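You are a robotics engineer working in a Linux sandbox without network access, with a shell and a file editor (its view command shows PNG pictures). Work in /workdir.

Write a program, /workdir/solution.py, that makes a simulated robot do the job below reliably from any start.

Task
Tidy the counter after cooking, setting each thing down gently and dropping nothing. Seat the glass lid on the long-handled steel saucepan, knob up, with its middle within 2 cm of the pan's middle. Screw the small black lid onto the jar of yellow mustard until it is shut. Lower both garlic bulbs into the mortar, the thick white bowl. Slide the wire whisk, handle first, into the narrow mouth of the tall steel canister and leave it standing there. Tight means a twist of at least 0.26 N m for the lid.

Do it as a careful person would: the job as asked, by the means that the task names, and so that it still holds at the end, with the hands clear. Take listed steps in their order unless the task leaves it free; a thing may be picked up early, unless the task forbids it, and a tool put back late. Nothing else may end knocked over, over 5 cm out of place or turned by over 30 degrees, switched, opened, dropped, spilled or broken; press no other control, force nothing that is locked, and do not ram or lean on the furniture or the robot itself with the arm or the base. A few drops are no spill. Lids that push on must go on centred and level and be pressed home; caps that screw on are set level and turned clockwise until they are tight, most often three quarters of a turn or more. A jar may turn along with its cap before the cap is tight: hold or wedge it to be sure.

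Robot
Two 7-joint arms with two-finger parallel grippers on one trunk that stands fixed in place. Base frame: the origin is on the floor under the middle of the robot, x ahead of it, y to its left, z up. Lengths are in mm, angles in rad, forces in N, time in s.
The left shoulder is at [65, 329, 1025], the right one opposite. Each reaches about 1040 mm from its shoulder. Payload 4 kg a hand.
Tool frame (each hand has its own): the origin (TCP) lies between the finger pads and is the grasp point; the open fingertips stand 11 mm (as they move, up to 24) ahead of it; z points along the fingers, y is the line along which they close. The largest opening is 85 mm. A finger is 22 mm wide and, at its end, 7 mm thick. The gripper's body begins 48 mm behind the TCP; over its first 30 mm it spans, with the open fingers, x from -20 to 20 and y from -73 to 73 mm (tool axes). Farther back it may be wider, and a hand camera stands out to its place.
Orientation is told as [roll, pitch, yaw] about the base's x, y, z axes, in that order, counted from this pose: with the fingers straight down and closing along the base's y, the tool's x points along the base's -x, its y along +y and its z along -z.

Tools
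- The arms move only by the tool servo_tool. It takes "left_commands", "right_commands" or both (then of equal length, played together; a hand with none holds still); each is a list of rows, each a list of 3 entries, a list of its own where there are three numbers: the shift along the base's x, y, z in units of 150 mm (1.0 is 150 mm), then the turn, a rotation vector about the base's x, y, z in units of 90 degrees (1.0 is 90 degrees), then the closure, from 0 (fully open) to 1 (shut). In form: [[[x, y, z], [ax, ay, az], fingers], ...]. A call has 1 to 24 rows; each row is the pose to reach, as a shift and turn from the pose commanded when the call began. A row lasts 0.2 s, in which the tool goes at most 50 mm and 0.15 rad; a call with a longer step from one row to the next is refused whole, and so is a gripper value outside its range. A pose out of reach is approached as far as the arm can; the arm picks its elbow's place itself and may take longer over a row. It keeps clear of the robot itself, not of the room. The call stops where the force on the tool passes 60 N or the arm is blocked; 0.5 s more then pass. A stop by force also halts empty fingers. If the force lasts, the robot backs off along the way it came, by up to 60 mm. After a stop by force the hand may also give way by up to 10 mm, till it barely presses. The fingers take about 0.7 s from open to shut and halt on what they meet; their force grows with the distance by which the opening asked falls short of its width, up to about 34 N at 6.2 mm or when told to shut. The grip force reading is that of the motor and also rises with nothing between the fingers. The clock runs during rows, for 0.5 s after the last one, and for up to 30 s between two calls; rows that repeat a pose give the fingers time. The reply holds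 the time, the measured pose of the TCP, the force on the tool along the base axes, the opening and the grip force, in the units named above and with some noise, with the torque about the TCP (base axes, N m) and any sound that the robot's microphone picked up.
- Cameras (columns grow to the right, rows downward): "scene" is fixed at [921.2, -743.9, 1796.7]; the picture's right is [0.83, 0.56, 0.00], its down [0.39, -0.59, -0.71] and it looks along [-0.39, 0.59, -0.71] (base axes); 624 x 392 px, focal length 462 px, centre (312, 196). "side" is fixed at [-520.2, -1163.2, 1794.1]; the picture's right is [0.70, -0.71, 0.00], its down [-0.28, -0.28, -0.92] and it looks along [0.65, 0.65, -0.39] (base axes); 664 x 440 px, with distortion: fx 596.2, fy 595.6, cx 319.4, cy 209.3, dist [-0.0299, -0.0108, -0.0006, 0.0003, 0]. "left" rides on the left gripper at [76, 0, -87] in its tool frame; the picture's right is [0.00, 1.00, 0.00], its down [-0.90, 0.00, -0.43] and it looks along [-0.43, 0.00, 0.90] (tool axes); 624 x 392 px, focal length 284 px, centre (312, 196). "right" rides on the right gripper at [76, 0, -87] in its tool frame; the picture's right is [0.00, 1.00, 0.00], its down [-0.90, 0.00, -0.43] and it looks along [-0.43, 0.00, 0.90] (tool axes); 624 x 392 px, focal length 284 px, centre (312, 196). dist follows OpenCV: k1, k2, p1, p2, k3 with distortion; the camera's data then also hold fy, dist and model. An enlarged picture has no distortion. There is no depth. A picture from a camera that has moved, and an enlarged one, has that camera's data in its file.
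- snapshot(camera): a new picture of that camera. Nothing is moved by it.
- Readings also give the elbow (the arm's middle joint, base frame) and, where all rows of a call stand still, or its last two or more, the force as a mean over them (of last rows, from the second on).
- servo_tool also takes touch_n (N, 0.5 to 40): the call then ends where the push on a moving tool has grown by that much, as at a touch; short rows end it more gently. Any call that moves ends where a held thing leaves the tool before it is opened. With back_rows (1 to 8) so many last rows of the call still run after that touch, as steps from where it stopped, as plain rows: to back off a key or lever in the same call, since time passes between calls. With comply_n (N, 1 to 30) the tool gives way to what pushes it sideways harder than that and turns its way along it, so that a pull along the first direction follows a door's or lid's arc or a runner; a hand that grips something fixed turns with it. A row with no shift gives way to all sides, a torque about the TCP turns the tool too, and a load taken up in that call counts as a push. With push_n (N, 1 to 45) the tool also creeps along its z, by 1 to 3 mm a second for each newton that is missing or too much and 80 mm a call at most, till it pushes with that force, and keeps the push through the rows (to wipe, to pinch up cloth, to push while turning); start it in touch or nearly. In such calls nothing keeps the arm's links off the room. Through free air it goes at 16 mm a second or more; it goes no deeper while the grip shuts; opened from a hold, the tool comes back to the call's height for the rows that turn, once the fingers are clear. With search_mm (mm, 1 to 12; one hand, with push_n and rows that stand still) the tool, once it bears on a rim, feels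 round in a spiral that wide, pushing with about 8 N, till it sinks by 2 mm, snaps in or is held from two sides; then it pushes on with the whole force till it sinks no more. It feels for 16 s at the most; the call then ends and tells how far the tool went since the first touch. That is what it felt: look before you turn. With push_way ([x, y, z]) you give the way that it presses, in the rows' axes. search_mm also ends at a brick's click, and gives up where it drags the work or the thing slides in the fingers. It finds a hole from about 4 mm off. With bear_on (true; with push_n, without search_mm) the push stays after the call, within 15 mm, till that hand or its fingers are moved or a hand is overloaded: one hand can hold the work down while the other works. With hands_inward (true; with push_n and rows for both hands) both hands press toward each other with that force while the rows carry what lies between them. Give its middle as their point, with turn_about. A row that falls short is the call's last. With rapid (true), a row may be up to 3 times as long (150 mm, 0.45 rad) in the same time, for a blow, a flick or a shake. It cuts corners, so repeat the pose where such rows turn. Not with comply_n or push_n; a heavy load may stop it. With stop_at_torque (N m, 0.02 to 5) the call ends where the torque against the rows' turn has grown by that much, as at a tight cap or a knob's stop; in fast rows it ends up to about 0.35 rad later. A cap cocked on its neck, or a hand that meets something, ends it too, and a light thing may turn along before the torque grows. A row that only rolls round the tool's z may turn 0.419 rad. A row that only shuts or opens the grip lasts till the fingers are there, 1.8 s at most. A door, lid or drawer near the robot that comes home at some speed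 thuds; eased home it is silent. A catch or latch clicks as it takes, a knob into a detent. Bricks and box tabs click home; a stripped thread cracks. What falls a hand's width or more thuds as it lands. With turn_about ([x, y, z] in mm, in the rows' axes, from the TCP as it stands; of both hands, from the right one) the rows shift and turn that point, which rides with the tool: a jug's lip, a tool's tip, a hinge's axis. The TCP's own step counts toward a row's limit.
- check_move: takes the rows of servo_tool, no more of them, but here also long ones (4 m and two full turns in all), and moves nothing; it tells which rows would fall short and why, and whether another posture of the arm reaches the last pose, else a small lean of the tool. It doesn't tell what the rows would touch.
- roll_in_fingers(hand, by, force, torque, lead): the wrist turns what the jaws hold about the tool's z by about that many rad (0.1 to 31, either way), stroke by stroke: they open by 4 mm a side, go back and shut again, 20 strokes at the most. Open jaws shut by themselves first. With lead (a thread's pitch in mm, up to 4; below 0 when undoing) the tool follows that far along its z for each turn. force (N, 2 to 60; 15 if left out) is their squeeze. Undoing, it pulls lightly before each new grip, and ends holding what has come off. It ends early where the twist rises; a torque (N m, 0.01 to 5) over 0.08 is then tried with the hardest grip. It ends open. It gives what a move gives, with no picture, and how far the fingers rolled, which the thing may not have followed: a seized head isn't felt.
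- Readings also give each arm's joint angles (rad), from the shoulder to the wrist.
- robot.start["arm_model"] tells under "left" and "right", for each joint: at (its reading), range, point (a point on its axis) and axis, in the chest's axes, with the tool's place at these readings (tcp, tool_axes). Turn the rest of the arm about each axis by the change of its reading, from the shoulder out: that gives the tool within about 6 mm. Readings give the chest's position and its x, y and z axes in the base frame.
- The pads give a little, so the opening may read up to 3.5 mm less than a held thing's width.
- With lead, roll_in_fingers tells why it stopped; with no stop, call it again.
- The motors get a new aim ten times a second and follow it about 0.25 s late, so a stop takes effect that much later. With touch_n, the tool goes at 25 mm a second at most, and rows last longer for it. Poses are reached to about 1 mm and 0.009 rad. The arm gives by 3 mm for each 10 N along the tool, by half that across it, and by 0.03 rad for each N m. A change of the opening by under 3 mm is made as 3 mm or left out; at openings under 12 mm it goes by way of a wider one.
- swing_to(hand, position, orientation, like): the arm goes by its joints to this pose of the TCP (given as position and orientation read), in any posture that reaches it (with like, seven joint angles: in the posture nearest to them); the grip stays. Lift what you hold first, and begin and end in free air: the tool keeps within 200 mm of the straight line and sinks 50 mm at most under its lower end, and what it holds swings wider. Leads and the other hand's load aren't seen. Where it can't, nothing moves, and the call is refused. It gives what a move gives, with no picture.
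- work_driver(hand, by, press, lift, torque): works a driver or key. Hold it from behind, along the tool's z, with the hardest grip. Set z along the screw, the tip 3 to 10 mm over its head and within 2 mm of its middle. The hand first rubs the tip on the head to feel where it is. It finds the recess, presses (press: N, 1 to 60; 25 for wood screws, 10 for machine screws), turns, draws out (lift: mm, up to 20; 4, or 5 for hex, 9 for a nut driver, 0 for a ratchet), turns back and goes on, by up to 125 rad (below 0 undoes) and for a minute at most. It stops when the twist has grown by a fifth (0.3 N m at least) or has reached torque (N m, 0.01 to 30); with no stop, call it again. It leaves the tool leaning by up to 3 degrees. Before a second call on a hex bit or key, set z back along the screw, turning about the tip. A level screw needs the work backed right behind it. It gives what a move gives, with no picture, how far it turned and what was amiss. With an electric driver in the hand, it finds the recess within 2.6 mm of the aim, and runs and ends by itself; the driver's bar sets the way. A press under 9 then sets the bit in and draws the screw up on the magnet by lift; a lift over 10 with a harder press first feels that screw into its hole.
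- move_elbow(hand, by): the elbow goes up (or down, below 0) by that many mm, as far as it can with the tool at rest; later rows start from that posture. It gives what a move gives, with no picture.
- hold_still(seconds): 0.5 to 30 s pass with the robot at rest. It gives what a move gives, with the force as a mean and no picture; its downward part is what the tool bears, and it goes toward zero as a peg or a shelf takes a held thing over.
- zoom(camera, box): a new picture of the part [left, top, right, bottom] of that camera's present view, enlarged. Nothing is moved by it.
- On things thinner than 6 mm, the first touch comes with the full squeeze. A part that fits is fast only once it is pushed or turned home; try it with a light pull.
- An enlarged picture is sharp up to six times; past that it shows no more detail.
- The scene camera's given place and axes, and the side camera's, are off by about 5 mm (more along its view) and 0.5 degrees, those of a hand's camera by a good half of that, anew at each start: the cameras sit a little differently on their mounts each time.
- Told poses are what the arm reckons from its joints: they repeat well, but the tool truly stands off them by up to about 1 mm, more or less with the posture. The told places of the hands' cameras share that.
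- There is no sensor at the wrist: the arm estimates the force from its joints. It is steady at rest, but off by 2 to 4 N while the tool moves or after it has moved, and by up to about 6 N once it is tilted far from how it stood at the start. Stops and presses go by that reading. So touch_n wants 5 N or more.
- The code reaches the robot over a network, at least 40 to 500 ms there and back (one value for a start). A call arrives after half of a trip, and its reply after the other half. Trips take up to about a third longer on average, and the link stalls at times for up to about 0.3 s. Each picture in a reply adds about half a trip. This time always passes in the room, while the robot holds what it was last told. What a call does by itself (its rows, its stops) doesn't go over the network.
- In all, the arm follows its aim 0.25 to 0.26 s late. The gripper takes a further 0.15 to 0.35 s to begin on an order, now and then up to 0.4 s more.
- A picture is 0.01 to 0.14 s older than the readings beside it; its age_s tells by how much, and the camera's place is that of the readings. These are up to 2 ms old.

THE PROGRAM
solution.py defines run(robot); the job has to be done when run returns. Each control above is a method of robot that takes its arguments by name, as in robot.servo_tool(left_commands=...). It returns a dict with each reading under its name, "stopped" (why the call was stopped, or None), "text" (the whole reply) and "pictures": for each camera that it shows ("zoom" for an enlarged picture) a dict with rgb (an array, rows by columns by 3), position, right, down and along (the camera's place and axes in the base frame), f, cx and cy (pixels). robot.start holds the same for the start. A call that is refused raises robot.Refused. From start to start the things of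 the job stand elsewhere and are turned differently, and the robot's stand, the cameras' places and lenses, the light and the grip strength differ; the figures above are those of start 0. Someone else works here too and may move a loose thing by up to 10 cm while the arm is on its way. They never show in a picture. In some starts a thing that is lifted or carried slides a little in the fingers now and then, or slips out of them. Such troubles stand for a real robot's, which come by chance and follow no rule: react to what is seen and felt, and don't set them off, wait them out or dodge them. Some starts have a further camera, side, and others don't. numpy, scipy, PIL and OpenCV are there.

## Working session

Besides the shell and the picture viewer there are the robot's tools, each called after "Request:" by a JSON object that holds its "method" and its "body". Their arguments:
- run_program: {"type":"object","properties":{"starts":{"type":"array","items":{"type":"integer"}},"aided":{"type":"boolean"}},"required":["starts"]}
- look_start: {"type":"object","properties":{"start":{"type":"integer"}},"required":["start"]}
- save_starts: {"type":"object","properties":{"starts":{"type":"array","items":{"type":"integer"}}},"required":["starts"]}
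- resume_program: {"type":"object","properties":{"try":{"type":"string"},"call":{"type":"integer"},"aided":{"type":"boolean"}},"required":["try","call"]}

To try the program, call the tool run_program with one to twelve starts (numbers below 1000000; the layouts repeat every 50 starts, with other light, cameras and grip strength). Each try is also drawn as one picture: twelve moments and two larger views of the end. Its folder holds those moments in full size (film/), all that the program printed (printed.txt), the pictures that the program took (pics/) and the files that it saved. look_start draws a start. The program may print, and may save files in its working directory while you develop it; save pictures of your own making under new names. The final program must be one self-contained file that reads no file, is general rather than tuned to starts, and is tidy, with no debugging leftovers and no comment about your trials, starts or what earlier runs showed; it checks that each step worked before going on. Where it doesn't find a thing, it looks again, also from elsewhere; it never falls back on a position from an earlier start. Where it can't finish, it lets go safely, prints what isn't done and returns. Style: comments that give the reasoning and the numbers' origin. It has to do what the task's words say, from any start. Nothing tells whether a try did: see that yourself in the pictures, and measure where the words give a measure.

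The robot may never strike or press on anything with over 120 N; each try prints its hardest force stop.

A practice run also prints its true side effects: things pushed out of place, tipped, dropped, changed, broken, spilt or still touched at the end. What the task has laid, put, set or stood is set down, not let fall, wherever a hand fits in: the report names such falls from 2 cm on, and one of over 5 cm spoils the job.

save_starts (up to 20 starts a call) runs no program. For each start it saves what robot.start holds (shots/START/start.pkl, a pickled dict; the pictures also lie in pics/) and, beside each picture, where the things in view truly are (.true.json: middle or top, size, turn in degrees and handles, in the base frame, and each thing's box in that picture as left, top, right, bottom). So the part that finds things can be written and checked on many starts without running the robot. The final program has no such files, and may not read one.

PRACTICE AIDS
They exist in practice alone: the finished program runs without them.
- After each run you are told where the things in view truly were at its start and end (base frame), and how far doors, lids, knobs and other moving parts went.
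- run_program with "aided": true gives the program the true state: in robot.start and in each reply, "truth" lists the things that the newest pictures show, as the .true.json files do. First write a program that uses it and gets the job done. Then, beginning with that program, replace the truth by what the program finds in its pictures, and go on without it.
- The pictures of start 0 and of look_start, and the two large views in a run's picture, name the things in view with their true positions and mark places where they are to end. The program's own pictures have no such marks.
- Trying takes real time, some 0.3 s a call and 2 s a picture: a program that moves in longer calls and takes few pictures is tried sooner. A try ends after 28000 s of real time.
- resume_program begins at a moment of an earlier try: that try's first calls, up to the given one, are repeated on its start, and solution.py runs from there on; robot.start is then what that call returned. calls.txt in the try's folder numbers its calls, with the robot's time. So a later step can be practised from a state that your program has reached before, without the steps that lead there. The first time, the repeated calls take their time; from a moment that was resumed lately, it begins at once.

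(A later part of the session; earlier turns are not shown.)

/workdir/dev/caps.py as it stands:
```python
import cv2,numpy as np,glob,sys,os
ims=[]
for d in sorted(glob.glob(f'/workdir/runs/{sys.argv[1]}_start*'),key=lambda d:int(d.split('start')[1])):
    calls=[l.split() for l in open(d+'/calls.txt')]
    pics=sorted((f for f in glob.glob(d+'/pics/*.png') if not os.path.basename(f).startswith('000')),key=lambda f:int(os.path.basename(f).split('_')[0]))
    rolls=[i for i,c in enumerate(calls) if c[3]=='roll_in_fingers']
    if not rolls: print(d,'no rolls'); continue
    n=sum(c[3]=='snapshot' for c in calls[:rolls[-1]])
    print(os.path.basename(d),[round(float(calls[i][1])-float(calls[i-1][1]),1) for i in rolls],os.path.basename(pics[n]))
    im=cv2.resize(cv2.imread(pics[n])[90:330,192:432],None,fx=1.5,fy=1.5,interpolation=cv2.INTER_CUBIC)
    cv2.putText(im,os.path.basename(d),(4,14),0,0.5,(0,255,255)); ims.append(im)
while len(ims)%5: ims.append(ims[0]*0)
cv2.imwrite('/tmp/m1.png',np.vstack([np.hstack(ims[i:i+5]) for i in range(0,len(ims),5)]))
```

Request:
{"method": "run_program", "body": {"starts": [110,111,112,113,114,115,116,117,118,119,120,121], "aided": false}}

```text
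start 110: the program ran to its end; ended at 532 s after 256 calls; force stops 0; side effects: garlic bulb was let fall 3 cm into its place; picture: runs/033_start110/film.png
truly, at the start (base frame, mm): saucepan lid middle [640.0, 310.0, 944.0], turned -90.0 degrees; saucepan middle [820.0, 303.0, 964.0], turned 90.0 degrees; mustard jar middle [666.0, 12.0, 958.0], turned 179.0 degrees; garlic bulb middle [641.0, -61.0, 937.0], turned -100.0 degrees; mortar middle [927.0, 4.0, 960.0], turned -20.0 degrees; garlic bulb middle [747.0, 68.0, 937.0], turned -11.0 degrees; whisk middle [748.0, -123.0, 932.0], turned 101.0 degrees; steel canister middle [651.0, -424.0, 1005.0], turned -169.0 degrees; lid middle [600.0, 110.0, 921.0], turned -90.0 degrees; sponge middle [700.0, -520.0, 931.0]; toaster browning dial middle [772.0, -340.0, 953.0], turned to 100.0 degrees (shut 0.0, open 250.0); toaster cancel button middle [775.0, -280.0, 953.0], slid to -0.0 (shut 0.0, open 2.0)
truly, at the end (base frame, mm): saucepan lid middle [820.0, 221.0, 1031.0], turned -96.0 degrees; saucepan middle [820.0, 303.0, 964.0], turned 90.0 degrees; mustard jar middle [666.0, 12.0, 958.0], turned 179.0 degrees; garlic bulb middle [956.0, -8.0, 967.0], turned -131.0 degrees; mortar middle [927.0, 4.0, 960.0], turned -20.0 degrees; garlic bulb middle [894.0, 17.0, 961.0], turned -180.0 degrees; whisk middle [651.0, -422.0, 1066.0], turned -162.0 degrees; steel canister middle [651.0, -424.0, 1005.0], turned -169.0 degrees
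truly, parts that move: toaster browning dial turns from 0 (shut) to 250 (open) degrees: 100 at the start, 100 to 100 on the way, 100 at the end; toaster cancel button slides from 0 (shut) to 2 (open) mm: -0 at the start, -0 to -0 on the way, -0 at the end; toaster lever slides from 0 (shut) to 76 (open) mm: -0 at the start, -0 to -0 on the way, -0 at the end; top counter drawer slides from 0 (shut) to 495 (open) mm: 0 at the start, 0 to 0 on the way, 0 at the end; second counter drawer slides from 0 (shut) to 495 (open) mm: 0 at the start, 0 to 0 on the way, 0 at the end
All done.

start 111: the program ran to its end; ended at 454 s after 228 calls; force stops 0; side effects: none; picture: runs/033_start111/film.png
truly, at the start (base frame, mm): saucepan lid middle [590.0, 310.0, 944.0], turned -90.0 degrees; saucepan middle [770.0, 303.0, 964.0], turned 90.0 degrees; mustard jar middle [690.0, 34.0, 958.0], turned -142.0 degrees; garlic bulb middle [588.0, -32.0, 937.0], turned -163.0 degrees; mortar middle [834.0, -2.0, 960.0], turned -90.0 degrees; garlic bulb middle [663.0, -201.0, 937.0], turned 23.0 degrees; whisk middle [698.0, -123.0, 932.0], turned 101.0 degrees; steel canister middle [618.0, -395.0, 1005.0], turned 31.0 degrees; lid middle [550.0, 110.0, 921.0], turned -90.0 degrees; sponge middle [650.0, -520.0, 931.0]; toaster browning dial middle [722.0, -340.0, 953.0], turned to 100.0 degrees (shut 0.0, open 250.0); toaster cancel button middle [725.0, -280.0, 953.0], slid to -0.0 (shut 0.0, open 2.0)
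truly, at the end (base frame, mm): saucepan lid middle [770.0, 221.0, 1031.0], turned -96.0 degrees; saucepan middle [770.0, 303.0, 964.0], turned 90.0 degrees; mustard jar middle [690.0, 34.0, 958.0], turned -142.0 degrees; garlic bulb middle [861.0, 11.0, 967.0], turned -166.0 degrees; mortar middle [834.0, -2.0, 960.0], turned -90.0 degrees; garlic bulb middle [817.0, -6.0, 969.0], turned 44.0 degrees; whisk middle [610.0, -398.0, 1066.0], turned -157.0 degrees; steel canister middle [618.0, -395.0, 1005.0], turned 31.0 degrees; sponge middle [650.0, -520.0, 931.0]; toaster browning dial middle [722.0, -340.0, 953.0], turned to 100.0 degrees (shut 0.0, open 250.0)
truly, parts that move: toaster browning dial turns from 0 (shut) to 250 (open) degrees: 100 at the start, 100 to 100 on the way, 100 at the end; toaster cancel button slides from 0 (shut) to 2 (open) mm: -0 at the start, -0 to -0 on the way, -0 at the end; toaster lever slides from 0 (shut) to 76 (open) mm: -0 at the start, -0 to -0 on the way, -0 at the end; top counter drawer slides from 0 (shut) to 495 (open) mm: 0 at the start, 0 to 0 on the way, 0 at the end; second counter drawer slides from 0 (shut) to 495 (open) mm: 0 at the start, 0 to 0 on the way, 0 at the end
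All done.

start 112: the program ran to its end; ended at 584 s after 298 calls; force stops 0; side effects: none; picture: runs/033_start112/film.png
truly, at the start (base frame, mm): saucepan lid middle [590.0, 310.0, 944.0], turned -90.0 degrees; saucepan middle [770.0, 303.0, 964.0], turned 90.0 degrees; mustard jar middle [650.0, 140.0, 958.0], turned -90.0 degrees; garlic bulb middle [672.0, -46.0, 937.0], turned 156.0 degrees; mortar middle [868.0, 14.0, 960.0], turned 176.0 degrees; garlic bulb middle [568.0, -14.0, 937.0], turned 128.0 degrees; whisk middle [698.0, -123.0, 932.0], turned 101.0 degrees; steel canister middle [666.0, -366.0, 1005.0], turned -98.0 degrees; lid middle [550.0, 110.0, 921.0], turned -90.0 degrees; sponge middle [650.0, -520.0, 931.0]; toaster browning dial middle [722.0, -340.0, 953.0], turned to 100.0 degrees (shut 0.0, open 250.0); toaster cancel button middle [725.0, -280.0, 953.0], slid to -0.0 (shut 0.0, open 2.0)
truly, at the end (base frame, mm): saucepan lid middle [771.0, 220.0, 1030.0], turned -95.0 degrees; saucepan middle [770.0, 303.0, 964.0], turned 90.0 degrees; mustard jar middle [650.0, 140.0, 958.0], turned -90.0 degrees; garlic bulb middle [897.0, 0.0, 967.0], turned 165.0 degrees; mortar middle [868.0, 14.0, 960.0], turned 176.0 degrees; garlic bulb middle [858.0, 27.0, 971.0], turned 154.0 degrees; whisk middle [666.0, -364.0, 1066.0], turned -158.0 degrees; steel canister middle [666.0, -366.0, 1005.0], turned -98.0 degrees; sponge middle [650.0, -520.0, 931.0]; toaster browning dial middle [722.0, -340.0, 953.0], turned to 100.0 degrees (shut 0.0, open 250.0)
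truly, parts that move: toaster browning dial turns from 0 (shut) to 250 (open) degrees: 100 at the start, 100 to 100 on the way, 100 at the end; toaster cancel button slides from 0 (shut) to 2 (open) mm: -0 at the start, -0 to -0 on the way, -0 at the end; toaster lever slides from 0 (shut) to 76 (open) mm: -0 at the start, -0 to -0 on the way, -0 at the end; top counter drawer slides from 0 (shut) to 495 (open) mm: 0 at the start, 0 to 0 on the way, 0 at the end; second counter drawer slides from 0 (shut) to 495 (open) mm: 0 at the start, 0 to 0 on the way, 0 at the end
Trying again: the left hand did not get there: stopped in row 6 (left hand): the held thing left the tool; the commanded pose is now the measured one.
Trying again: the left hand did not get there: stopped in row 6 (left hand): the held thing left the tool; the commanded pose is now the measured one.
All done.

start 113: the program ran to its end; ended at 515 s after 244 calls; force stops 0; side effects: none; picture: runs/033_start113/film.png
truly, at the start (base frame, mm): saucepan lid middle [540.0, 310.0, 944.0], turned -90.0 degrees; saucepan middle [720.0, 303.0, 964.0], turned 90.0 degrees; mustard jar middle [623.0, 75.0, 958.0], turned -92.0 degrees; garlic bulb middle [563.0, -45.0, 937.0], turned 38.0 degrees; mortar middle [804.0, -9.0, 960.0], turned 1.0 degrees; garlic bulb middle [474.0, 14.0, 937.0], turned 169.0 degrees; whisk middle [648.0, -123.0, 932.0], turned 101.0 degrees; steel canister middle [481.0, -342.0, 1005.0], turned 104.0 degrees; lid middle [500.0, 110.0, 921.0], turned -90.0 degrees; toaster browning dial middle [672.0, -340.0, 953.0], turned to 100.0 degrees (shut 0.0, open 250.0); sponge middle [600.0, -520.0, 931.0]; toaster cancel button middle [675.0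, -280.0, 953.0], slid to -0.0 (shut 0.0, open 2.0); toaster lever middle [781.0, -310.0, 1041.0], slid to -0.0 (shut 0.0, open 76.0)
truly, at the end (base frame, mm): saucepan lid middle [721.0, 220.0, 1030.0], turned -94.0 degrees; saucepan middle [720.0, 303.0, 964.0], turned 90.0 degrees; mustard jar middle [623.0, 76.0, 958.0], turned -91.0 degrees; garlic bulb middle [829.0, 1.0, 967.0], turned 29.0 degrees; mortar middle [804.0, -9.0, 960.0], turned 1.0 degrees; garlic bulb middle [785.0, -18.0, 969.0], turned 155.0 degrees; whisk middle [483.0, -344.0, 1066.0], turned -132.0 degrees; steel canister middle [481.0, -342.0, 1005.0], turned 104.0 degrees; sponge middle [600.0, -520.0, 931.0]; toaster browning dial middle [672.0, -340.0, 953.0], turned to 100.0 degrees (shut 0.0, open 250.0); toaster cancel button middle [675.0, -280.0, 953.0], slid to -0.0 (shut 0.0, open 2.0); toaster lever middle [781.0, -310.0, 1041.0], slid to -0.0 (shut 0.0, open 76.0)
truly, parts that move: toaster browning dial turns from 0 (shut) to 250 (open) degrees: 100 at the start, 100 to 100 on the way, 100 at the end; toaster cancel button slides from 0 (shut) to 2 (open) mm: -0 at the start, -0 to -0 on the way, -0 at the end; toaster lever slides from 0 (shut) to 76 (open) mm: -0 at the start, -0 to -0 on the way, -0 at the end; top counter drawer slides from 0 (shut) to 495 (open) mm: 0 at the start, 0 to 0 on the way, 0 at the end; second counter drawer slides from 0 (shut) to 495 (open) mm: 0 at the start, 0 to 0 on the way, 0 at the end
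All done.

start 114: the program ran to its end; ended at 491 s after 241 calls; force stops 0; side effects: none; picture: runs/033_start114/film.png
truly, at the start (base frame, mm): saucepan lid middle [572.0, 260.0, 944.0], turned -1.0 degrees; saucepan middle [770.0, 253.0, 964.0], turned 90.0 degrees; mustard jar middle [621.0, 58.0, 958.0], turned 0.0 degrees; garlic bulb middle [640.0, -290.0, 937.0], turned 146.0 degrees; mortar middle [881.0, -54.0, 960.0], turned 82.0 degrees; garlic bulb middle [665.0, -37.0, 937.0], turned -152.0 degrees; whisk middle [698.0, -173.0, 932.0], turned 101.0 degrees; steel canister middle [563.0, -407.0, 1005.0], turned 41.0 degrees; lid middle [550.0, 60.0, 921.0], turned -90.0 degrees; toaster cancel button middle [725.0, -330.0, 953.0], slid to -0.0 (shut 0.0, open 2.0); toaster browning dial middle [722.0, -390.0, 953.0], turned to 100.0 degrees (shut 0.0, open 250.0); sponge middle [650.0, -570.0, 931.0]
truly, at the end (base frame, mm): saucepan lid middle [771.0, 171.0, 1030.0], turned -6.0 degrees; saucepan middle [770.0, 253.0, 964.0], turned 90.0 degrees; mustard jar middle [621.0, 58.0, 958.0], turned 1.0 degrees; garlic bulb middle [865.0, -58.0, 969.0], turned 152.0 degrees; mortar middle [881.0, -54.0, 960.0], turned 82.0 degrees; garlic bulb middle [912.0, -48.0, 967.0], turned -171.0 degrees; whisk middle [556.0, -411.0, 1066.0], turned -148.0 degrees; steel canister middle [563.0, -407.0, 1005.0], turned 41.0 degrees; sponge middle [650.0, -570.0, 931.0]; toaster browning dial middle [722.0, -390.0, 953.0], turned to 100.0 degrees (shut 0.0, open 250.0)
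truly, parts that move: toaster cancel button slides from 0 (shut) to 2 (open) mm: -0 at the start, -0 to -0 on the way, -0 at the end; toaster browning dial turns from 0 (shut) to 250 (open) degrees: 100 at the start, 100 to 100 on the way, 100 at the end; toaster lever slides from 0 (shut) to 76 (open) mm: -0 at the start, -0 to -0 on the way, -0 at the end; top counter drawer slides from 0 (shut) to 495 (open) mm: 0 at the start, 0 to 0 on the way, 0 at the end; second counter drawer slides from 0 (shut) to 495 (open) mm: 0 at the start, 0 to 0 on the way, 0 at the end
All done.

start 115: the program ran to its end; ended at 535 s after 245 calls; force stops 0; side effects: none; picture: runs/033_start115/film.png
truly, at the start (base frame, mm): saucepan lid middle [590.0, 310.0, 944.0], turned -90.0 degrees; saucepan middle [770.0, 303.0, 964.0], turned 90.0 degrees; mustard jar middle [650.0, 140.0, 958.0], turned -90.0 degrees; garlic bulb middle [585.0, 18.0, 937.0], turned 81.0 degrees; mortar middle [854.0, 15.0, 960.0], turned 163.0 degrees; garlic bulb middle [672.0, 4.0, 937.0], turned -24.0 degrees; whisk middle [698.0, -123.0, 932.0], turned 101.0 degrees; steel canister middle [573.0, -286.0, 1005.0], turned 93.0 degrees; lid middle [550.0, 110.0, 921.0], turned -90.0 degrees; sponge middle [650.0, -520.0, 931.0]; toaster browning dial middle [722.0, -340.0, 953.0], turned to 100.0 degrees (shut 0.0, open 250.0)
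truly, at the end (base frame, mm): saucepan lid middle [771.0, 220.0, 1031.0], turned -97.0 degrees; saucepan middle [770.0, 303.0, 964.0], turned 90.0 degrees; mustard jar middle [651.0, 141.0, 958.0], turned -87.0 degrees; garlic bulb middle [843.0, 29.0, 969.0], turned 84.0 degrees; mortar middle [854.0, 15.0, 960.0], turned 163.0 degrees; garlic bulb middle [886.0, 5.0, 967.0], turned -17.0 degrees; whisk middle [572.0, -295.0, 1066.0], turned -139.0 degrees; steel canister middle [573.0, -286.0, 1005.0], turned 93.0 degrees; sponge middle [650.0, -520.0, 931.0]; toaster browning dial middle [722.0, -340.0, 953.0], turned to 100.0 degrees (shut 0.0, open 250.0)
truly, parts that move: toaster browning dial turns from 0 (shut) to 250 (open) degrees: 100 at the start, 100 to 100 on the way, 100 at the end; toaster cancel button slides from 0 (shut) to 2 (open) mm: -0 at the start, -0 to -0 on the way, -0 at the end; toaster lever slides from 0 (shut) to 76 (open) mm: -0 at the start, -0 to -0 on the way, -0 at the end; top counter drawer slides from 0 (shut) to 495 (open) mm: 0 at the start, 0 to 0 on the way, 0 at the end; second counter drawer slides from 0 (shut) to 495 (open) mm: 0 at the start, 0 to 0 on the way, 0 at the end
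All done.

start 116: the program ran to its end; ended at 585 s after 248 calls; force stops 0; side effects: none; picture: runs/033_start116/film.png
truly, at the start (base frame, mm): saucepan lid middle [540.0, 310.0, 944.0], turned -90.0 degrees; saucepan middle [720.0, 303.0, 964.0], turned 90.0 degrees; mustard jar middle [697.0, 62.0, 958.0], turned 175.0 degrees; garlic bulb middle [636.0, -14.0, 937.0], turned -7.0 degrees; mortar middle [821.0, 34.0, 960.0], turned 95.0 degrees; garlic bulb middle [580.0, 171.0, 937.0], turned -70.0 degrees; whisk middle [648.0, -123.0, 932.0], turned 101.0 degrees; steel canister middle [525.0, -219.0, 1005.0], turned 79.0 degrees; lid middle [500.0, 110.0, 921.0], turned -90.0 degrees; toaster browning dial middle [672.0, -340.0, 953.0], turned to 100.0 degrees (shut 0.0, open 250.0); sponge middle [600.0, -520.0, 931.0]; toaster cancel button middle [675.0, -280.0, 953.0], slid to -0.0 (shut 0.0, open 2.0); toaster lever middle [781.0, -310.0, 1041.0], slid to -0.0 (shut 0.0, open 76.0)
truly, at the end (base frame, mm): saucepan lid middle [719.0, 219.0, 1030.0], turned -97.0 degrees; saucepan middle [720.0, 303.0, 964.0], turned 90.0 degrees; mustard jar middle [697.0, 63.0, 958.0], turned 175.0 degrees; garlic bulb middle [851.0, 26.0, 967.0], turned -10.0 degrees; mortar middle [821.0, 34.0, 960.0], turned 95.0 degrees; garlic bulb middle [806.0, 35.0, 967.0], turned -66.0 degrees; whisk middle [523.0, -212.0, 1066.0], turned -128.0 degrees; steel canister middle [525.0, -219.0, 1005.0], turned 79.0 degrees; sponge middle [600.0, -520.0, 931.0]; toaster browning dial middle [672.0, -340.0, 953.0], turned to 100.0 degrees (shut 0.0, open 250.0); toaster cancel button middle [675.0, -280.0, 953.0], slid to -0.0 (shut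 0.0, open 2.0); toaster lever middle [781.0, -310.0, 1041.0], slid to -0.0 (shut 0.0, open 76.0)
truly, parts that move: toaster browning dial turns from 0 (shut) to 250 (open) degrees: 100 at the start, 100 to 100 on the way, 100 at the end; toaster cancel button slides from 0 (shut) to 2 (open) mm: -0 at the start, -0 to -0 on the way, -0 at the end; toaster lever slides from 0 (shut) to 76 (open) mm: -0 at the start, -0 to -0 on the way, -0 at the end; top counter drawer slides from 0 (shut) to 495 (open) mm: 0 at the start, 0 to 0 on the way, 0 at the end
All done.

start 117: the program ran to its end; ended at 575 s after 256 calls; force stops 0; side effects: none; picture: runs/033_start117/film.png
truly, at the start (base frame, mm): saucepan lid middle [621.0, 357.0, 944.0], turned -95.0 degrees; saucepan middle [820.0, 353.0, 964.0], turned 90.0 degrees; mustard jar middle [692.0, -2.0, 958.0], turned -84.0 degrees; garlic bulb middle [611.0, -6.0, 937.0], turned -120.0 degrees; mortar middle [896.0, 68.0, 960.0], turned -161.0 degrees; garlic bulb middle [686.0, 94.0, 937.0], turned -110.0 degrees; whisk middle [748.0, -73.0, 932.0], turned 101.0 degrees; steel canister middle [668.0, -371.0, 1005.0], turned -22.0 degrees; lid middle [600.0, 160.0, 921.0], turned -90.0 degrees; sponge middle [700.0, -470.0, 931.0]; toaster browning dial middle [772.0, -290.0, 953.0], turned to 100.0 degrees (shut 0.0, open 250.0)
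truly, at the end (base frame, mm): saucepan lid middle [820.0, 271.0, 1031.0], turned -102.0 degrees; saucepan middle [820.0, 353.0, 964.0], turned 90.0 degrees; mustard jar middle [692.0, -1.0, 958.0], turned -83.0 degrees; garlic bulb middle [925.0, 55.0, 967.0], turned -105.0 degrees; mortar middle [896.0, 68.0, 960.0], turned -161.0 degrees; garlic bulb middle [883.0, 73.0, 971.0], turned -109.0 degrees; whisk middle [659.0, -371.0, 1066.0], turned -162.0 degrees; steel canister middle [668.0, -371.0, 1005.0], turned -22.0 degrees; sponge middle [700.0, -470.0, 931.0]
truly, parts that move: toaster browning dial turns from 0 (shut) to 250 (open) degrees: 100 at the start, 100 to 100 on the way, 100 at the end; toaster cancel button slides from 0 (shut) to 2 (open) mm: -0 at the start, -0 to -0 on the way, -0 at the end; toaster lever slides from 0 (shut) to 76 (open) mm: -0 at the start, -0 to -0 on the way, -0 at the end; top counter drawer slides from 0 (shut) to 495 (open) mm: 0 at the start, 0 to 0 on the way, 0 at the end; second counter drawer slides from 0 (shut) to 495 (open) mm: 0 at the start, 0 to 0 on the way, 0 at the end
All done.

start 118: the program ran to its end; ended at 541 s after 276 calls; force stops 0; side effects: none; picture: runs/033_start118/film.png
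truly, at the start (base frame, mm): saucepan lid middle [540.0, 310.0, 944.0], turned -90.0 degrees; saucepan middle [720.0, 303.0, 964.0], turned 90.0 degrees; mustard jar middle [600.0, 140.0, 958.0], turned -90.0 degrees; garlic bulb middle [591.0, -51.0, 937.0], turned 99.0 degrees; mortar middle [743.0, -8.0, 960.0], turned 78.0 degrees; garlic bulb middle [480.0, -40.0, 937.0], turned 84.0 degrees; whisk middle [648.0, -123.0, 932.0], turned 101.0 degrees; steel canister middle [545.0, -341.0, 1005.0], turned -88.0 degrees; lid middle [500.0, 110.0, 921.0], turned -90.0 degrees; toaster browning dial middle [672.0, -340.0, 953.0], turned to 100.0 degrees (shut 0.0, open 250.0); sponge middle [600.0, -520.0, 931.0]; toaster cancel button middle [675.0, -280.0, 953.0], slid to -0.0 (shut 0.0, open 2.0); toaster lever middle [781.0, -310.0, 1041.0], slid to -0.0 (shut 0.0, open 76.0)
truly, at the end (base frame, mm): saucepan lid middle [720.0, 221.0, 1031.0], turned -97.0 degrees; saucepan middle [720.0, 303.0, 964.0], turned 90.0 degrees; mustard jar middle [599.0, 141.0, 958.0], turned -90.0 degrees; garlic bulb middle [731.0, -1.0, 967.0], turned 109.0 degrees; mortar middle [743.0, -8.0, 960.0], turned 78.0 degrees; garlic bulb middle [772.0, -21.0, 967.0], turned 98.0 degrees; whisk middle [543.0, -332.0, 1066.0], turned -137.0 degrees; steel canister middle [545.0, -341.0, 1005.0], turned -88.0 degrees; sponge middle [600.0, -520.0, 931.0]; toaster browning dial middle [672.0, -340.0, 953.0], turned to 100.0 degrees (shut 0.0, open 250.0); lid middle [599.0, 141.0, 998.0], turned 96.0 degrees; toaster cancel button middle [675.0, -280.0, 953.0], slid to -0.0 (shut 0.0, open 2.0); toaster lever middle [781.0, -310.0, 1041.0], slid to -0.0 (shut 0.0, open 76.0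)
truly, parts that move: toaster browning dial turns from 0 (shut) to 250 (open) degrees: 100 at the start, 100 to 100 on the way, 100 at the end; toaster cancel button slides from 0 (shut) to 2 (open) mm: -0 at the start, -0 to -0 on the way, -0 at the end; toaster lever slides from 0 (shut) to 76 (open) mm: -0 at the start, -0 to -0 on the way, -0 at the end; top counter drawer slides from 0 (shut) to 495 (open) mm: 0 at the start, 0 to 0 on the way, 0 at the end; second counter drawer slides from 0 (shut) to 495 (open) mm: 0 at the start, 0 to 0 on the way, 0 at the end
All done.

start 119: the program ran to its end; ended at 535 s after 229 calls; force stops 0; side effects: none; picture: runs/033_start119/film.png
truly, at the start (base frame, mm): saucepan lid middle [540.0, 310.0, 944.0], turned -90.0 degrees; saucepan middle [720.0, 303.0, 964.0], turned 90.0 degrees; mustard jar middle [600.0, 140.0, 958.0], turned -90.0 degrees; garlic bulb middle [552.0, -56.0, 937.0], turned -40.0 degrees; mortar middle [719.0, 14.0, 960.0], turned -77.0 degrees; garlic bulb middle [473.0, -52.0, 937.0], turned -25.0 degrees; whisk middle [648.0, -123.0, 932.0], turned 101.0 degrees; steel canister middle [579.0, -379.0, 1005.0], turned 161.0 degrees; lid middle [500.0, 110.0, 921.0], turned -90.0 degrees; toaster browning dial middle [672.0, -340.0, 953.0], turned to 100.0 degrees (shut 0.0, open 250.0); sponge middle [600.0, -520.0, 931.0]; toaster cancel button middle [675.0, -280.0, 953.0], slid to -0.0 (shut 0.0, open 2.0); toaster lever middle [781.0, -310.0, 1041.0], slid to -0.0 (shut 0.0, open 76.0)
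truly, at the end (base frame, mm): saucepan lid middle [722.0, 221.0, 1031.0], turned -96.0 degrees; saucepan middle [720.0, 303.0, 964.0], turned 90.0 degrees; mustard jar middle [600.0, 141.0, 958.0], turned -89.0 degrees; garlic bulb middle [745.0, 7.0, 967.0], turned -35.0 degrees; mortar middle [719.0, 14.0, 960.0], turned -77.0 degrees; garlic bulb middle [698.0, 31.0, 967.0], turned -9.0 degrees; whisk middle [578.0, -381.0, 1066.0], turned -152.0 degrees; steel canister middle [579.0, -379.0, 1005.0], turned 161.0 degrees; sponge middle [600.0, -520.0, 931.0]; toaster browning dial middle [672.0, -340.0, 953.0], turned to 100.0 degrees (shut 0.0, open 250.0); lid middle [600.0, 141.0, 998.0], turned 96.0 degrees; toaster cancel button middle [675.0, -280.0, 953.0], slid to -0.0 (shut 0.0, open 2.0); toaster lever middle [781.0, -310.0, 1041.0], slid to -0.0 (shut 0.0, open 76.0)
truly, parts that move: toaster browning dial turns from 0 (shut) to 250 (open) degrees: 100 at the start, 100 to 100 on the way, 100 at the end; toaster cancel button slides from 0 (shut) to 2 (open) mm: -0 at the start, -0 to -0 on the way, -0 at the end; toaster lever slides from 0 (shut) to 76 (open) mm: -0 at the start, -0 to -0 on the way, -0 at the end; top counter drawer slides from 0 (shut) to 495 (open) mm: 0 at the start, 0 to 0 on the way, 0 at the end; second counter drawer slides from 0 (shut) to 495 (open) mm: 0 at the start, 0 to 0 on the way, 0 at the end
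All done.

start 120: the program ran to its end; ended at 577 s after 287 calls; force stops 0; side effects: none; picture: runs/033_start120/film.png
truly, at the start (base frame, mm): saucepan lid middle [540.0, 310.0, 944.0], turned -90.0 degrees; saucepan middle [720.0, 303.0, 964.0], turned 90.0 degrees; mustard jar middle [569.0, 176.0, 958.0], turned -2.0 degrees; garlic bulb middle [637.0, -56.0, 937.0], turned 148.0 degrees; mortar middle [784.0, 27.0, 960.0], turned -96.0 degrees; garlic bulb middle [629.0, 64.0, 937.0], turned -78.0 degrees; whisk middle [648.0, -123.0, 932.0], turned 101.0 degrees; steel canister middle [498.0, -345.0, 1005.0], turned 0.0 degrees; lid middle [500.0, 110.0, 921.0], turned -90.0 degrees; sponge middle [600.0, -520.0, 931.0]; toaster cancel button middle [675.0, -280.0, 953.0], slid to -0.0 (shut 0.0, open 2.0); toaster lever middle [781.0, -310.0, 1041.0], slid to -0.0 (shut 0.0, open 76.0)
truly, at the end (base frame, mm): saucepan lid middle [719.0, 221.0, 1031.0], turned -101.0 degrees; saucepan middle [720.0, 303.0, 964.0], turned 90.0 degrees; mustard jar middle [568.0, 177.0, 958.0], turned 0.0 degrees; garlic bulb middle [806.0, 15.0, 967.0], turned 164.0 degrees; mortar middle [784.0, 27.0, 960.0], turned -96.0 degrees; garlic bulb middle [758.0, 32.0, 967.0], turned -78.0 degrees; whisk middle [499.0, -341.0, 1066.0], turned -133.0 degrees; steel canister middle [498.0, -345.0, 1005.0], turned 0.0 degrees; lid middle [568.0, 177.0, 998.0], turned 98.0 degrees; sponge middle [600.0, -520.0, 931.0]; toaster browning dial middle [672.0, -340.0, 953.0], turned to 100.0 degrees (shut 0.0, open 250.0); toaster cancel button middle [675.0, -280.0, 953.0], slid to -0.0 (shut 0.0, open 2.0); toaster lever middle [781.0,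 -310.0, 1041.0], slid to -0.0 (shut 0.0, open 76.0)
truly, parts that move: toaster cancel button slides from 0 (shut) to 2 (open) mm: -0 at the start, -0 to -0 on the way, -0 at the end; toaster lever slides from 0 (shut) to 76 (open) mm: -0 at the start, -0 to -0 on the way, -0 at the end; toaster browning dial turns from 0 (shut) to 250 (open) degrees: 100 at the start, 100 to 100 on the way, 100 at the end; second counter drawer slides from 0 (shut) to 495 (open) mm: 0 at the start, 0 to 0 on the way, 0 at the end
All done.

start 121: the program ran to its end; ended at 592 s after 302 calls; force stops 0; side effects: none; picture: runs/033_start121/film.png
truly, at the start (base frame, mm): saucepan lid middle [640.0, 310.0, 944.0], turned -90.0 degrees; saucepan middle [820.0, 303.0, 964.0], turned 90.0 degrees; mustard jar middle [700.0, 140.0, 958.0], turned -90.0 degrees; garlic bulb middle [622.0, 11.0, 937.0], turned -57.0 degrees; mortar middle [848.0, 41.0, 960.0], turned 1.0 degrees; garlic bulb middle [712.0, 67.0, 937.0], turned -14.0 degrees; whisk middle [748.0, -123.0, 932.0], turned 101.0 degrees; steel canister middle [601.0, -314.0, 1005.0], turned 178.0 degrees; lid middle [600.0, 110.0, 921.0], turned -90.0 degrees; sponge middle [700.0, -520.0, 931.0]; toaster browning dial middle [772.0, -340.0, 953.0], turned to 100.0 degrees (shut 0.0, open 250.0)
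truly, at the end (base frame, mm): saucepan lid middle [821.0, 221.0, 1030.0], turned -96.0 degrees; saucepan middle [820.0, 303.0, 964.0], turned 90.0 degrees; mustard jar middle [699.0, 140.0, 958.0], turned -89.0 degrees; garlic bulb middle [879.0, 33.0, 967.0], turned -48.0 degrees; mortar middle [848.0, 41.0, 960.0], turned 1.0 degrees; garlic bulb middle [821.0, 52.0, 960.0], turned -16.0 degrees; whisk middle [599.0, -311.0, 1066.0], turned -143.0 degrees; steel canister middle [601.0, -314.0, 1005.0], turned 178.0 degrees
truly, parts that move: toaster browning dial turns from 0 (shut) to 250 (open) degrees: 100 at the start, 100 to 100 on the way, 100 at the end; toaster cancel button slides from 0 (shut) to 2 (open) mm: -0 at the start, -0 to -0 on the way, -0 at the end; toaster lever slides from 0 (shut) to 76 (open) mm: -0 at the start, -0 to -0 on the way, -0 at the end; top counter drawer slides from 0 (shut) to 495 (open) mm: 0 at the start, 0 to 0 on the way, 0 at the end; second counter drawer slides from 0 (shut) to 495 (open) mm: 0 at the start, 0 to 0 on the way, 0 at the end; front right burner knob turns from 0 (shut) to 270 (open) degrees: 0 at the start, 0 to 0 on the way, 0 at the end
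Trying again: the left hand did not get there: stopped in row 10 (left hand): the held thing left the tool; the commanded pose is now the measured one.
All done.
```

```bash
cd /workdir && cmp solution.py old/final_c.py && echo same && wc -l solution.py && python3 dev/caps.py 033; ls runs | grep 033
```

```text
same
1545 solution.py
033_start110 [7.8, 7.5, 7.8, 14.9] 164_right.png
033_start111 [7.2, 7.5, 7.9, 15.3] 133_right.png
033_start112 [7.5, 7.7, 7.5, 16.0] 204_right.png
033_start113 [7.6, 7.6, 8.0, 15.6] 152_right.png
033_start114 [7.7, 7.6, 7.6, 7.6, 13.3] 147_right.png
033_start115 [7.8, 7.7, 8.0, 15.6] 145_right.png
033_start116 [7.8, 8.0, 7.8, 15.1] 156_right.png
033_start117 [7.7, 7.7, 7.7, 15.7] 165_right.png
033_start118 [7.4, 7.2, 7.7, 15.0] 132_right.png
033_start119 [8.1, 7.8, 7.9, 15.4] 138_right.png
033_start120 [7.3, 7.6, 7.7, 15.2] 196_right.png
033_start121 [7.8, 7.1, 7.7, 15.1] 162_right.png
033_start110
033_start111
033_start112
033_start113
033_start114
033_start115
033_start116
033_start117
033_start118
033_start119
033_start120
033_start121
```

```bash
cd /workdir && for s in 110 112 121; do echo == $s; cat runs/033_start$s/printed.txt; ls runs/033_start$s; done
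```

```text
== 110
All done.
calls.txt
film
film.png
pics
printed.txt
solution.py
== 112
Trying again: the left hand did not get there: stopped in row 6 (left hand): the held thing left the tool; the commanded pose is now the measured one.
Trying again: the left hand did not get there: stopped in row 6 (left hand): the held thing left the tool; the commanded pose is now the measured one.
All done.
calls.txt
film
film.png
pics
printed.txt
solution.py
== 121
Trying again: the left hand did not get there: stopped in row 10 (left hand): the held thing left the tool; the commanded pose is now the measured one.
All done.
calls.txt
film
film.png
pics
printed.txt
solution.py
```

View /tmp/m1.png

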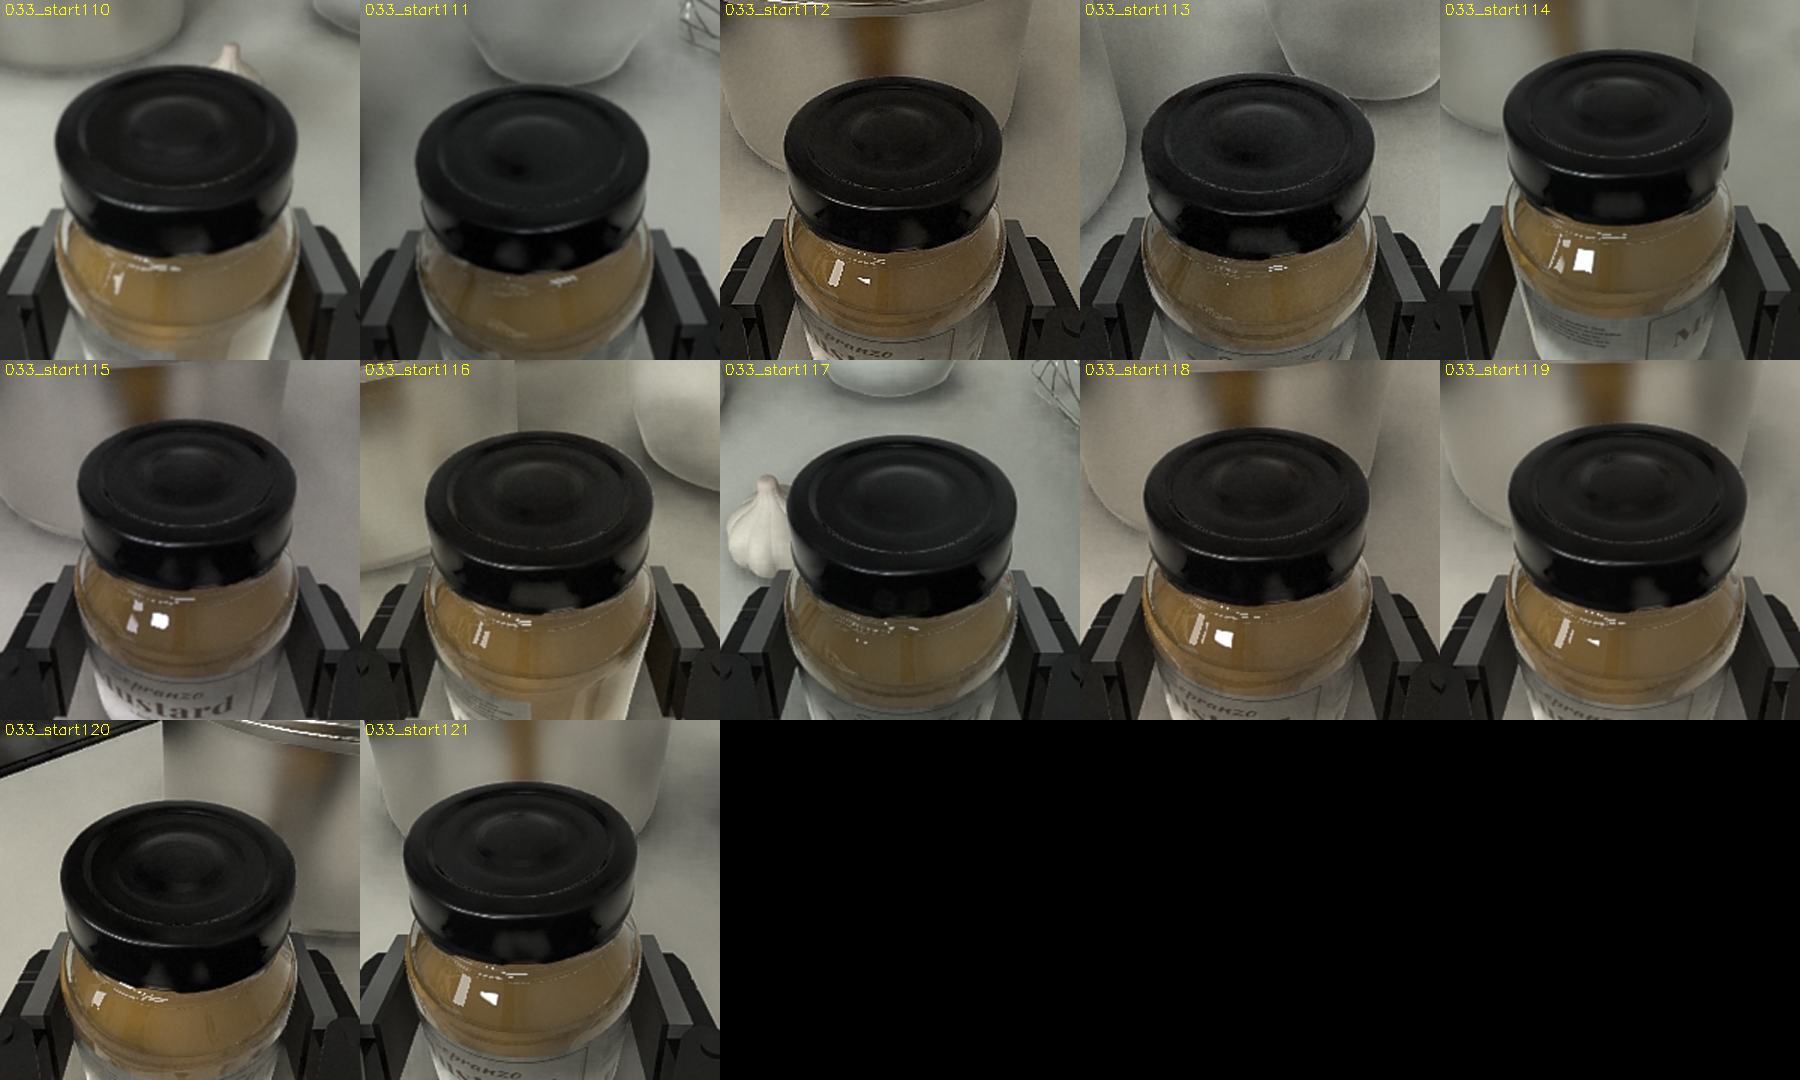

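```bash
cd /workdir && for s in 112 121; do echo == $s; grep -n -i "left the tool\|thud\|sound" runs/033_start$s/calls.txt | cut -c1-260; done; head -c 1500 runs/033_start112/calls.txt; cat dev/fsheet.py
```

```text
== 112
== 121
1 9.3 s swing_to
2 18.7 s swing_to
3 21.4 s servo_tool
4 22.5 s hold_still
5 22.5 s snapshot
6 25.9 s servo_tool
7 27.0 s hold_still
8 27.0 s snapshot
9 31.5 s servo_tool
10 32.3 s servo_tool
11 36.0 s servo_tool
12 37.1 s hold_still
13 37.1 s snapshot
14 40.3 s servo_tool
15 41.4 s hold_still
16 41.4 s snapshot
17 57.9 s servo_tool
18 58.6 s servo_tool
19 62.2 s servo_tool
20 63.3 s servo_tool
21 64.4 s hold_still
22 64.4 s snapshot
23 66.2 s servo_tool
24 67.2 s hold_still
25 67.3 s snapshot
26 68.6 s servo_tool
27 71.0 s servo_tool
28 72.8 s servo_tool
29 75.2 s servo_tool
30 76.2 s hold_still
31 77.5 s servo_tool
32 79.1 s servo_tool
33 82.9 s servo_tool
34 84.6 s servo_tool
35 85.7 s hold_still
36 88.4 s servo_tool
37 89.5 s hold_still
38 89.5 s snapshot
39 92.7 s servo_tool
40 93.8 s hold_still
41 93.8 s snapshot
42 98.0 s servo_tool
43 98.8 s servo_tool
44 103.0 s servo_tool
45 104.0 s hold_still
46 104.0 s snapshot
47 107.5 s servo_tool
48 108.5 s hold_still
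49 108.5 s snapshot
50 125.2 s servo_tool
51 125.9 s servo_tool
52 129.5 s servo_tool
53 130.7 s servo_tool
54 131.7 s hold_still
55 131.7 s snapshot
56 133.5 s servo_tool
57 134.5 s hold_still
58 134.6 s snapshot
59 135.9 s servo_tool
60 138.2 s servo_tool
61 140.1 s servo_tool
62 142.4 s servo_tool
63 143.5 s hold_still
64 144.6 s servo_tool
65 146.2 s servo_tool
66 149.9 s servo_tool
67 151.5 s servo_tool
68 152.5 s hold_still
69 155.5 s servo_tool
70 156.6 s hold_still
71 156.6 s snapshot
72 159.8 s servo_toolimport cv2,numpy as np,glob,sys,os
d=glob.glob(f'/workdir/runs/{sys.argv[1]}')[0]; t0,t1=map(float,sys.argv[2:4]); sc=float(sys.argv[4]) if len(sys.argv)>4 else 0.5
calls=[l.split() for l in open(d+'/calls.txt')]; snaps=[c for c in calls if c[3]=='snapshot']
pics=sorted((f for f in glob.glob(d+'/pics/*.png') if not os.path.basename(f).startswith('000')),key=lambda f:int(os.path.basename(f).split('_')[0]))
ims=[]
for c,f in zip(snaps,pics):
    if t0<=float(c[1])<=t1:
        im=cv2.resize(cv2.imread(f),None,fx=sc,fy=sc,interpolation=cv2.INTER_AREA); cv2.putText(im,f'{c[0]} {c[1]} {os.path.basename(f)[:-4]}',(4,14),0,0.5,(0,0,255)); ims.append(im)
n=int(1900/ims[0].shape[1])
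while len(ims)%n: ims.append(ims[0]*0)
cv2.imwrite('/tmp/m1.png',np.vstack([np.hstack(ims[i:i+n]) for i in range(0,len(ims),n)]))
```

View /workdir/runs/033_start112/film.png

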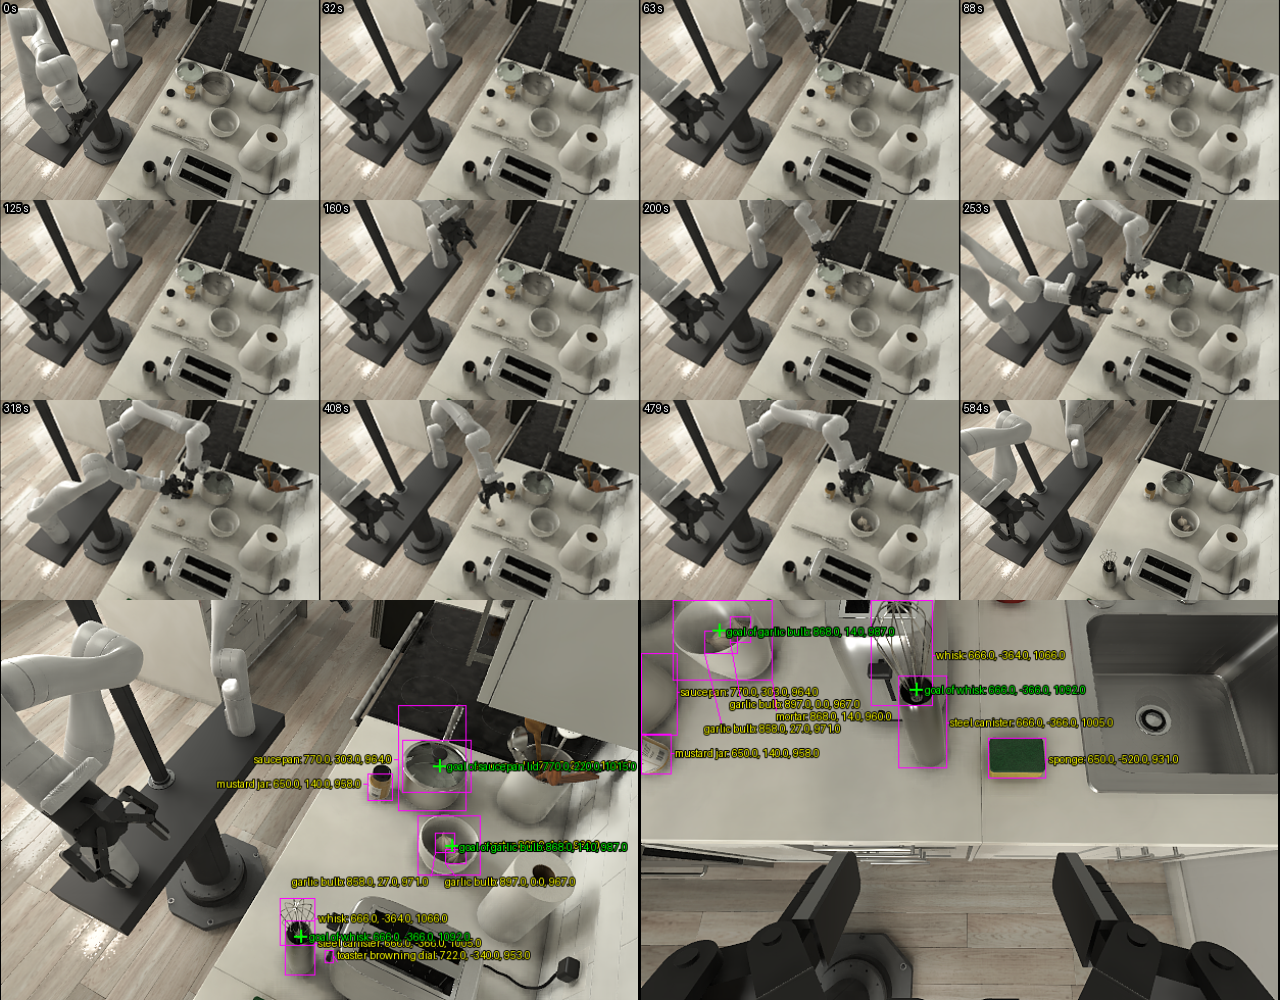

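View /workdir/runs/033_start121/film.png

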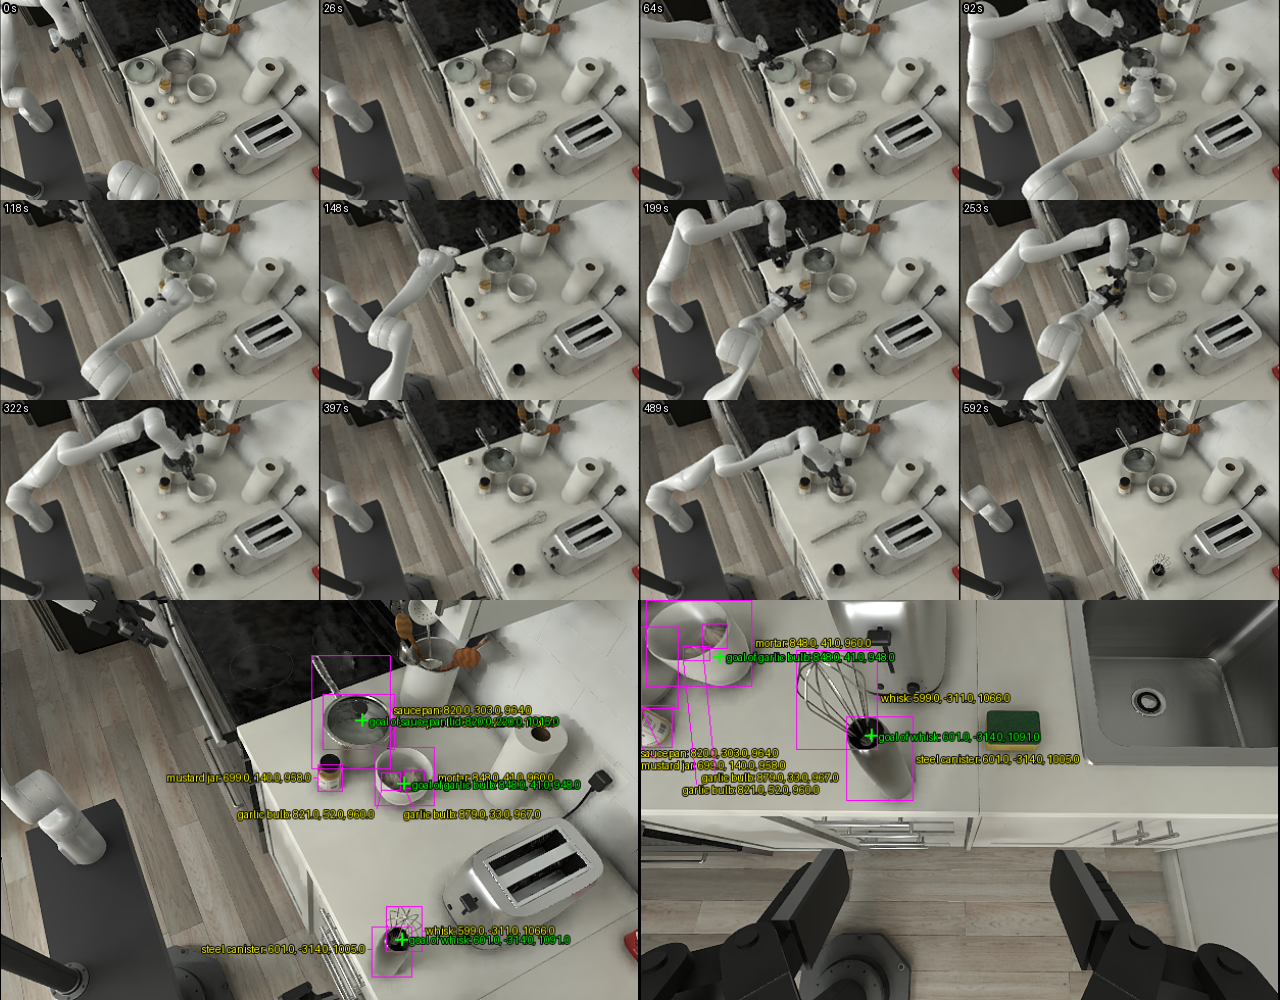

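```bash
cd /workdir && python3 dev/fsheet.py 033_start121 100 520 0.30 && cp /tmp/m1.png /tmp/m2.png && python3 dev/fsheet.py 033_start112 50 230 0.38; python3 -c "
import cv2
print(cv2.imread('/tmp/m1.png').shape, cv2.imread('/tmp/m2.png').shape)"
```

```text
(447, 1896, 3) (590, 1870, 3)
```

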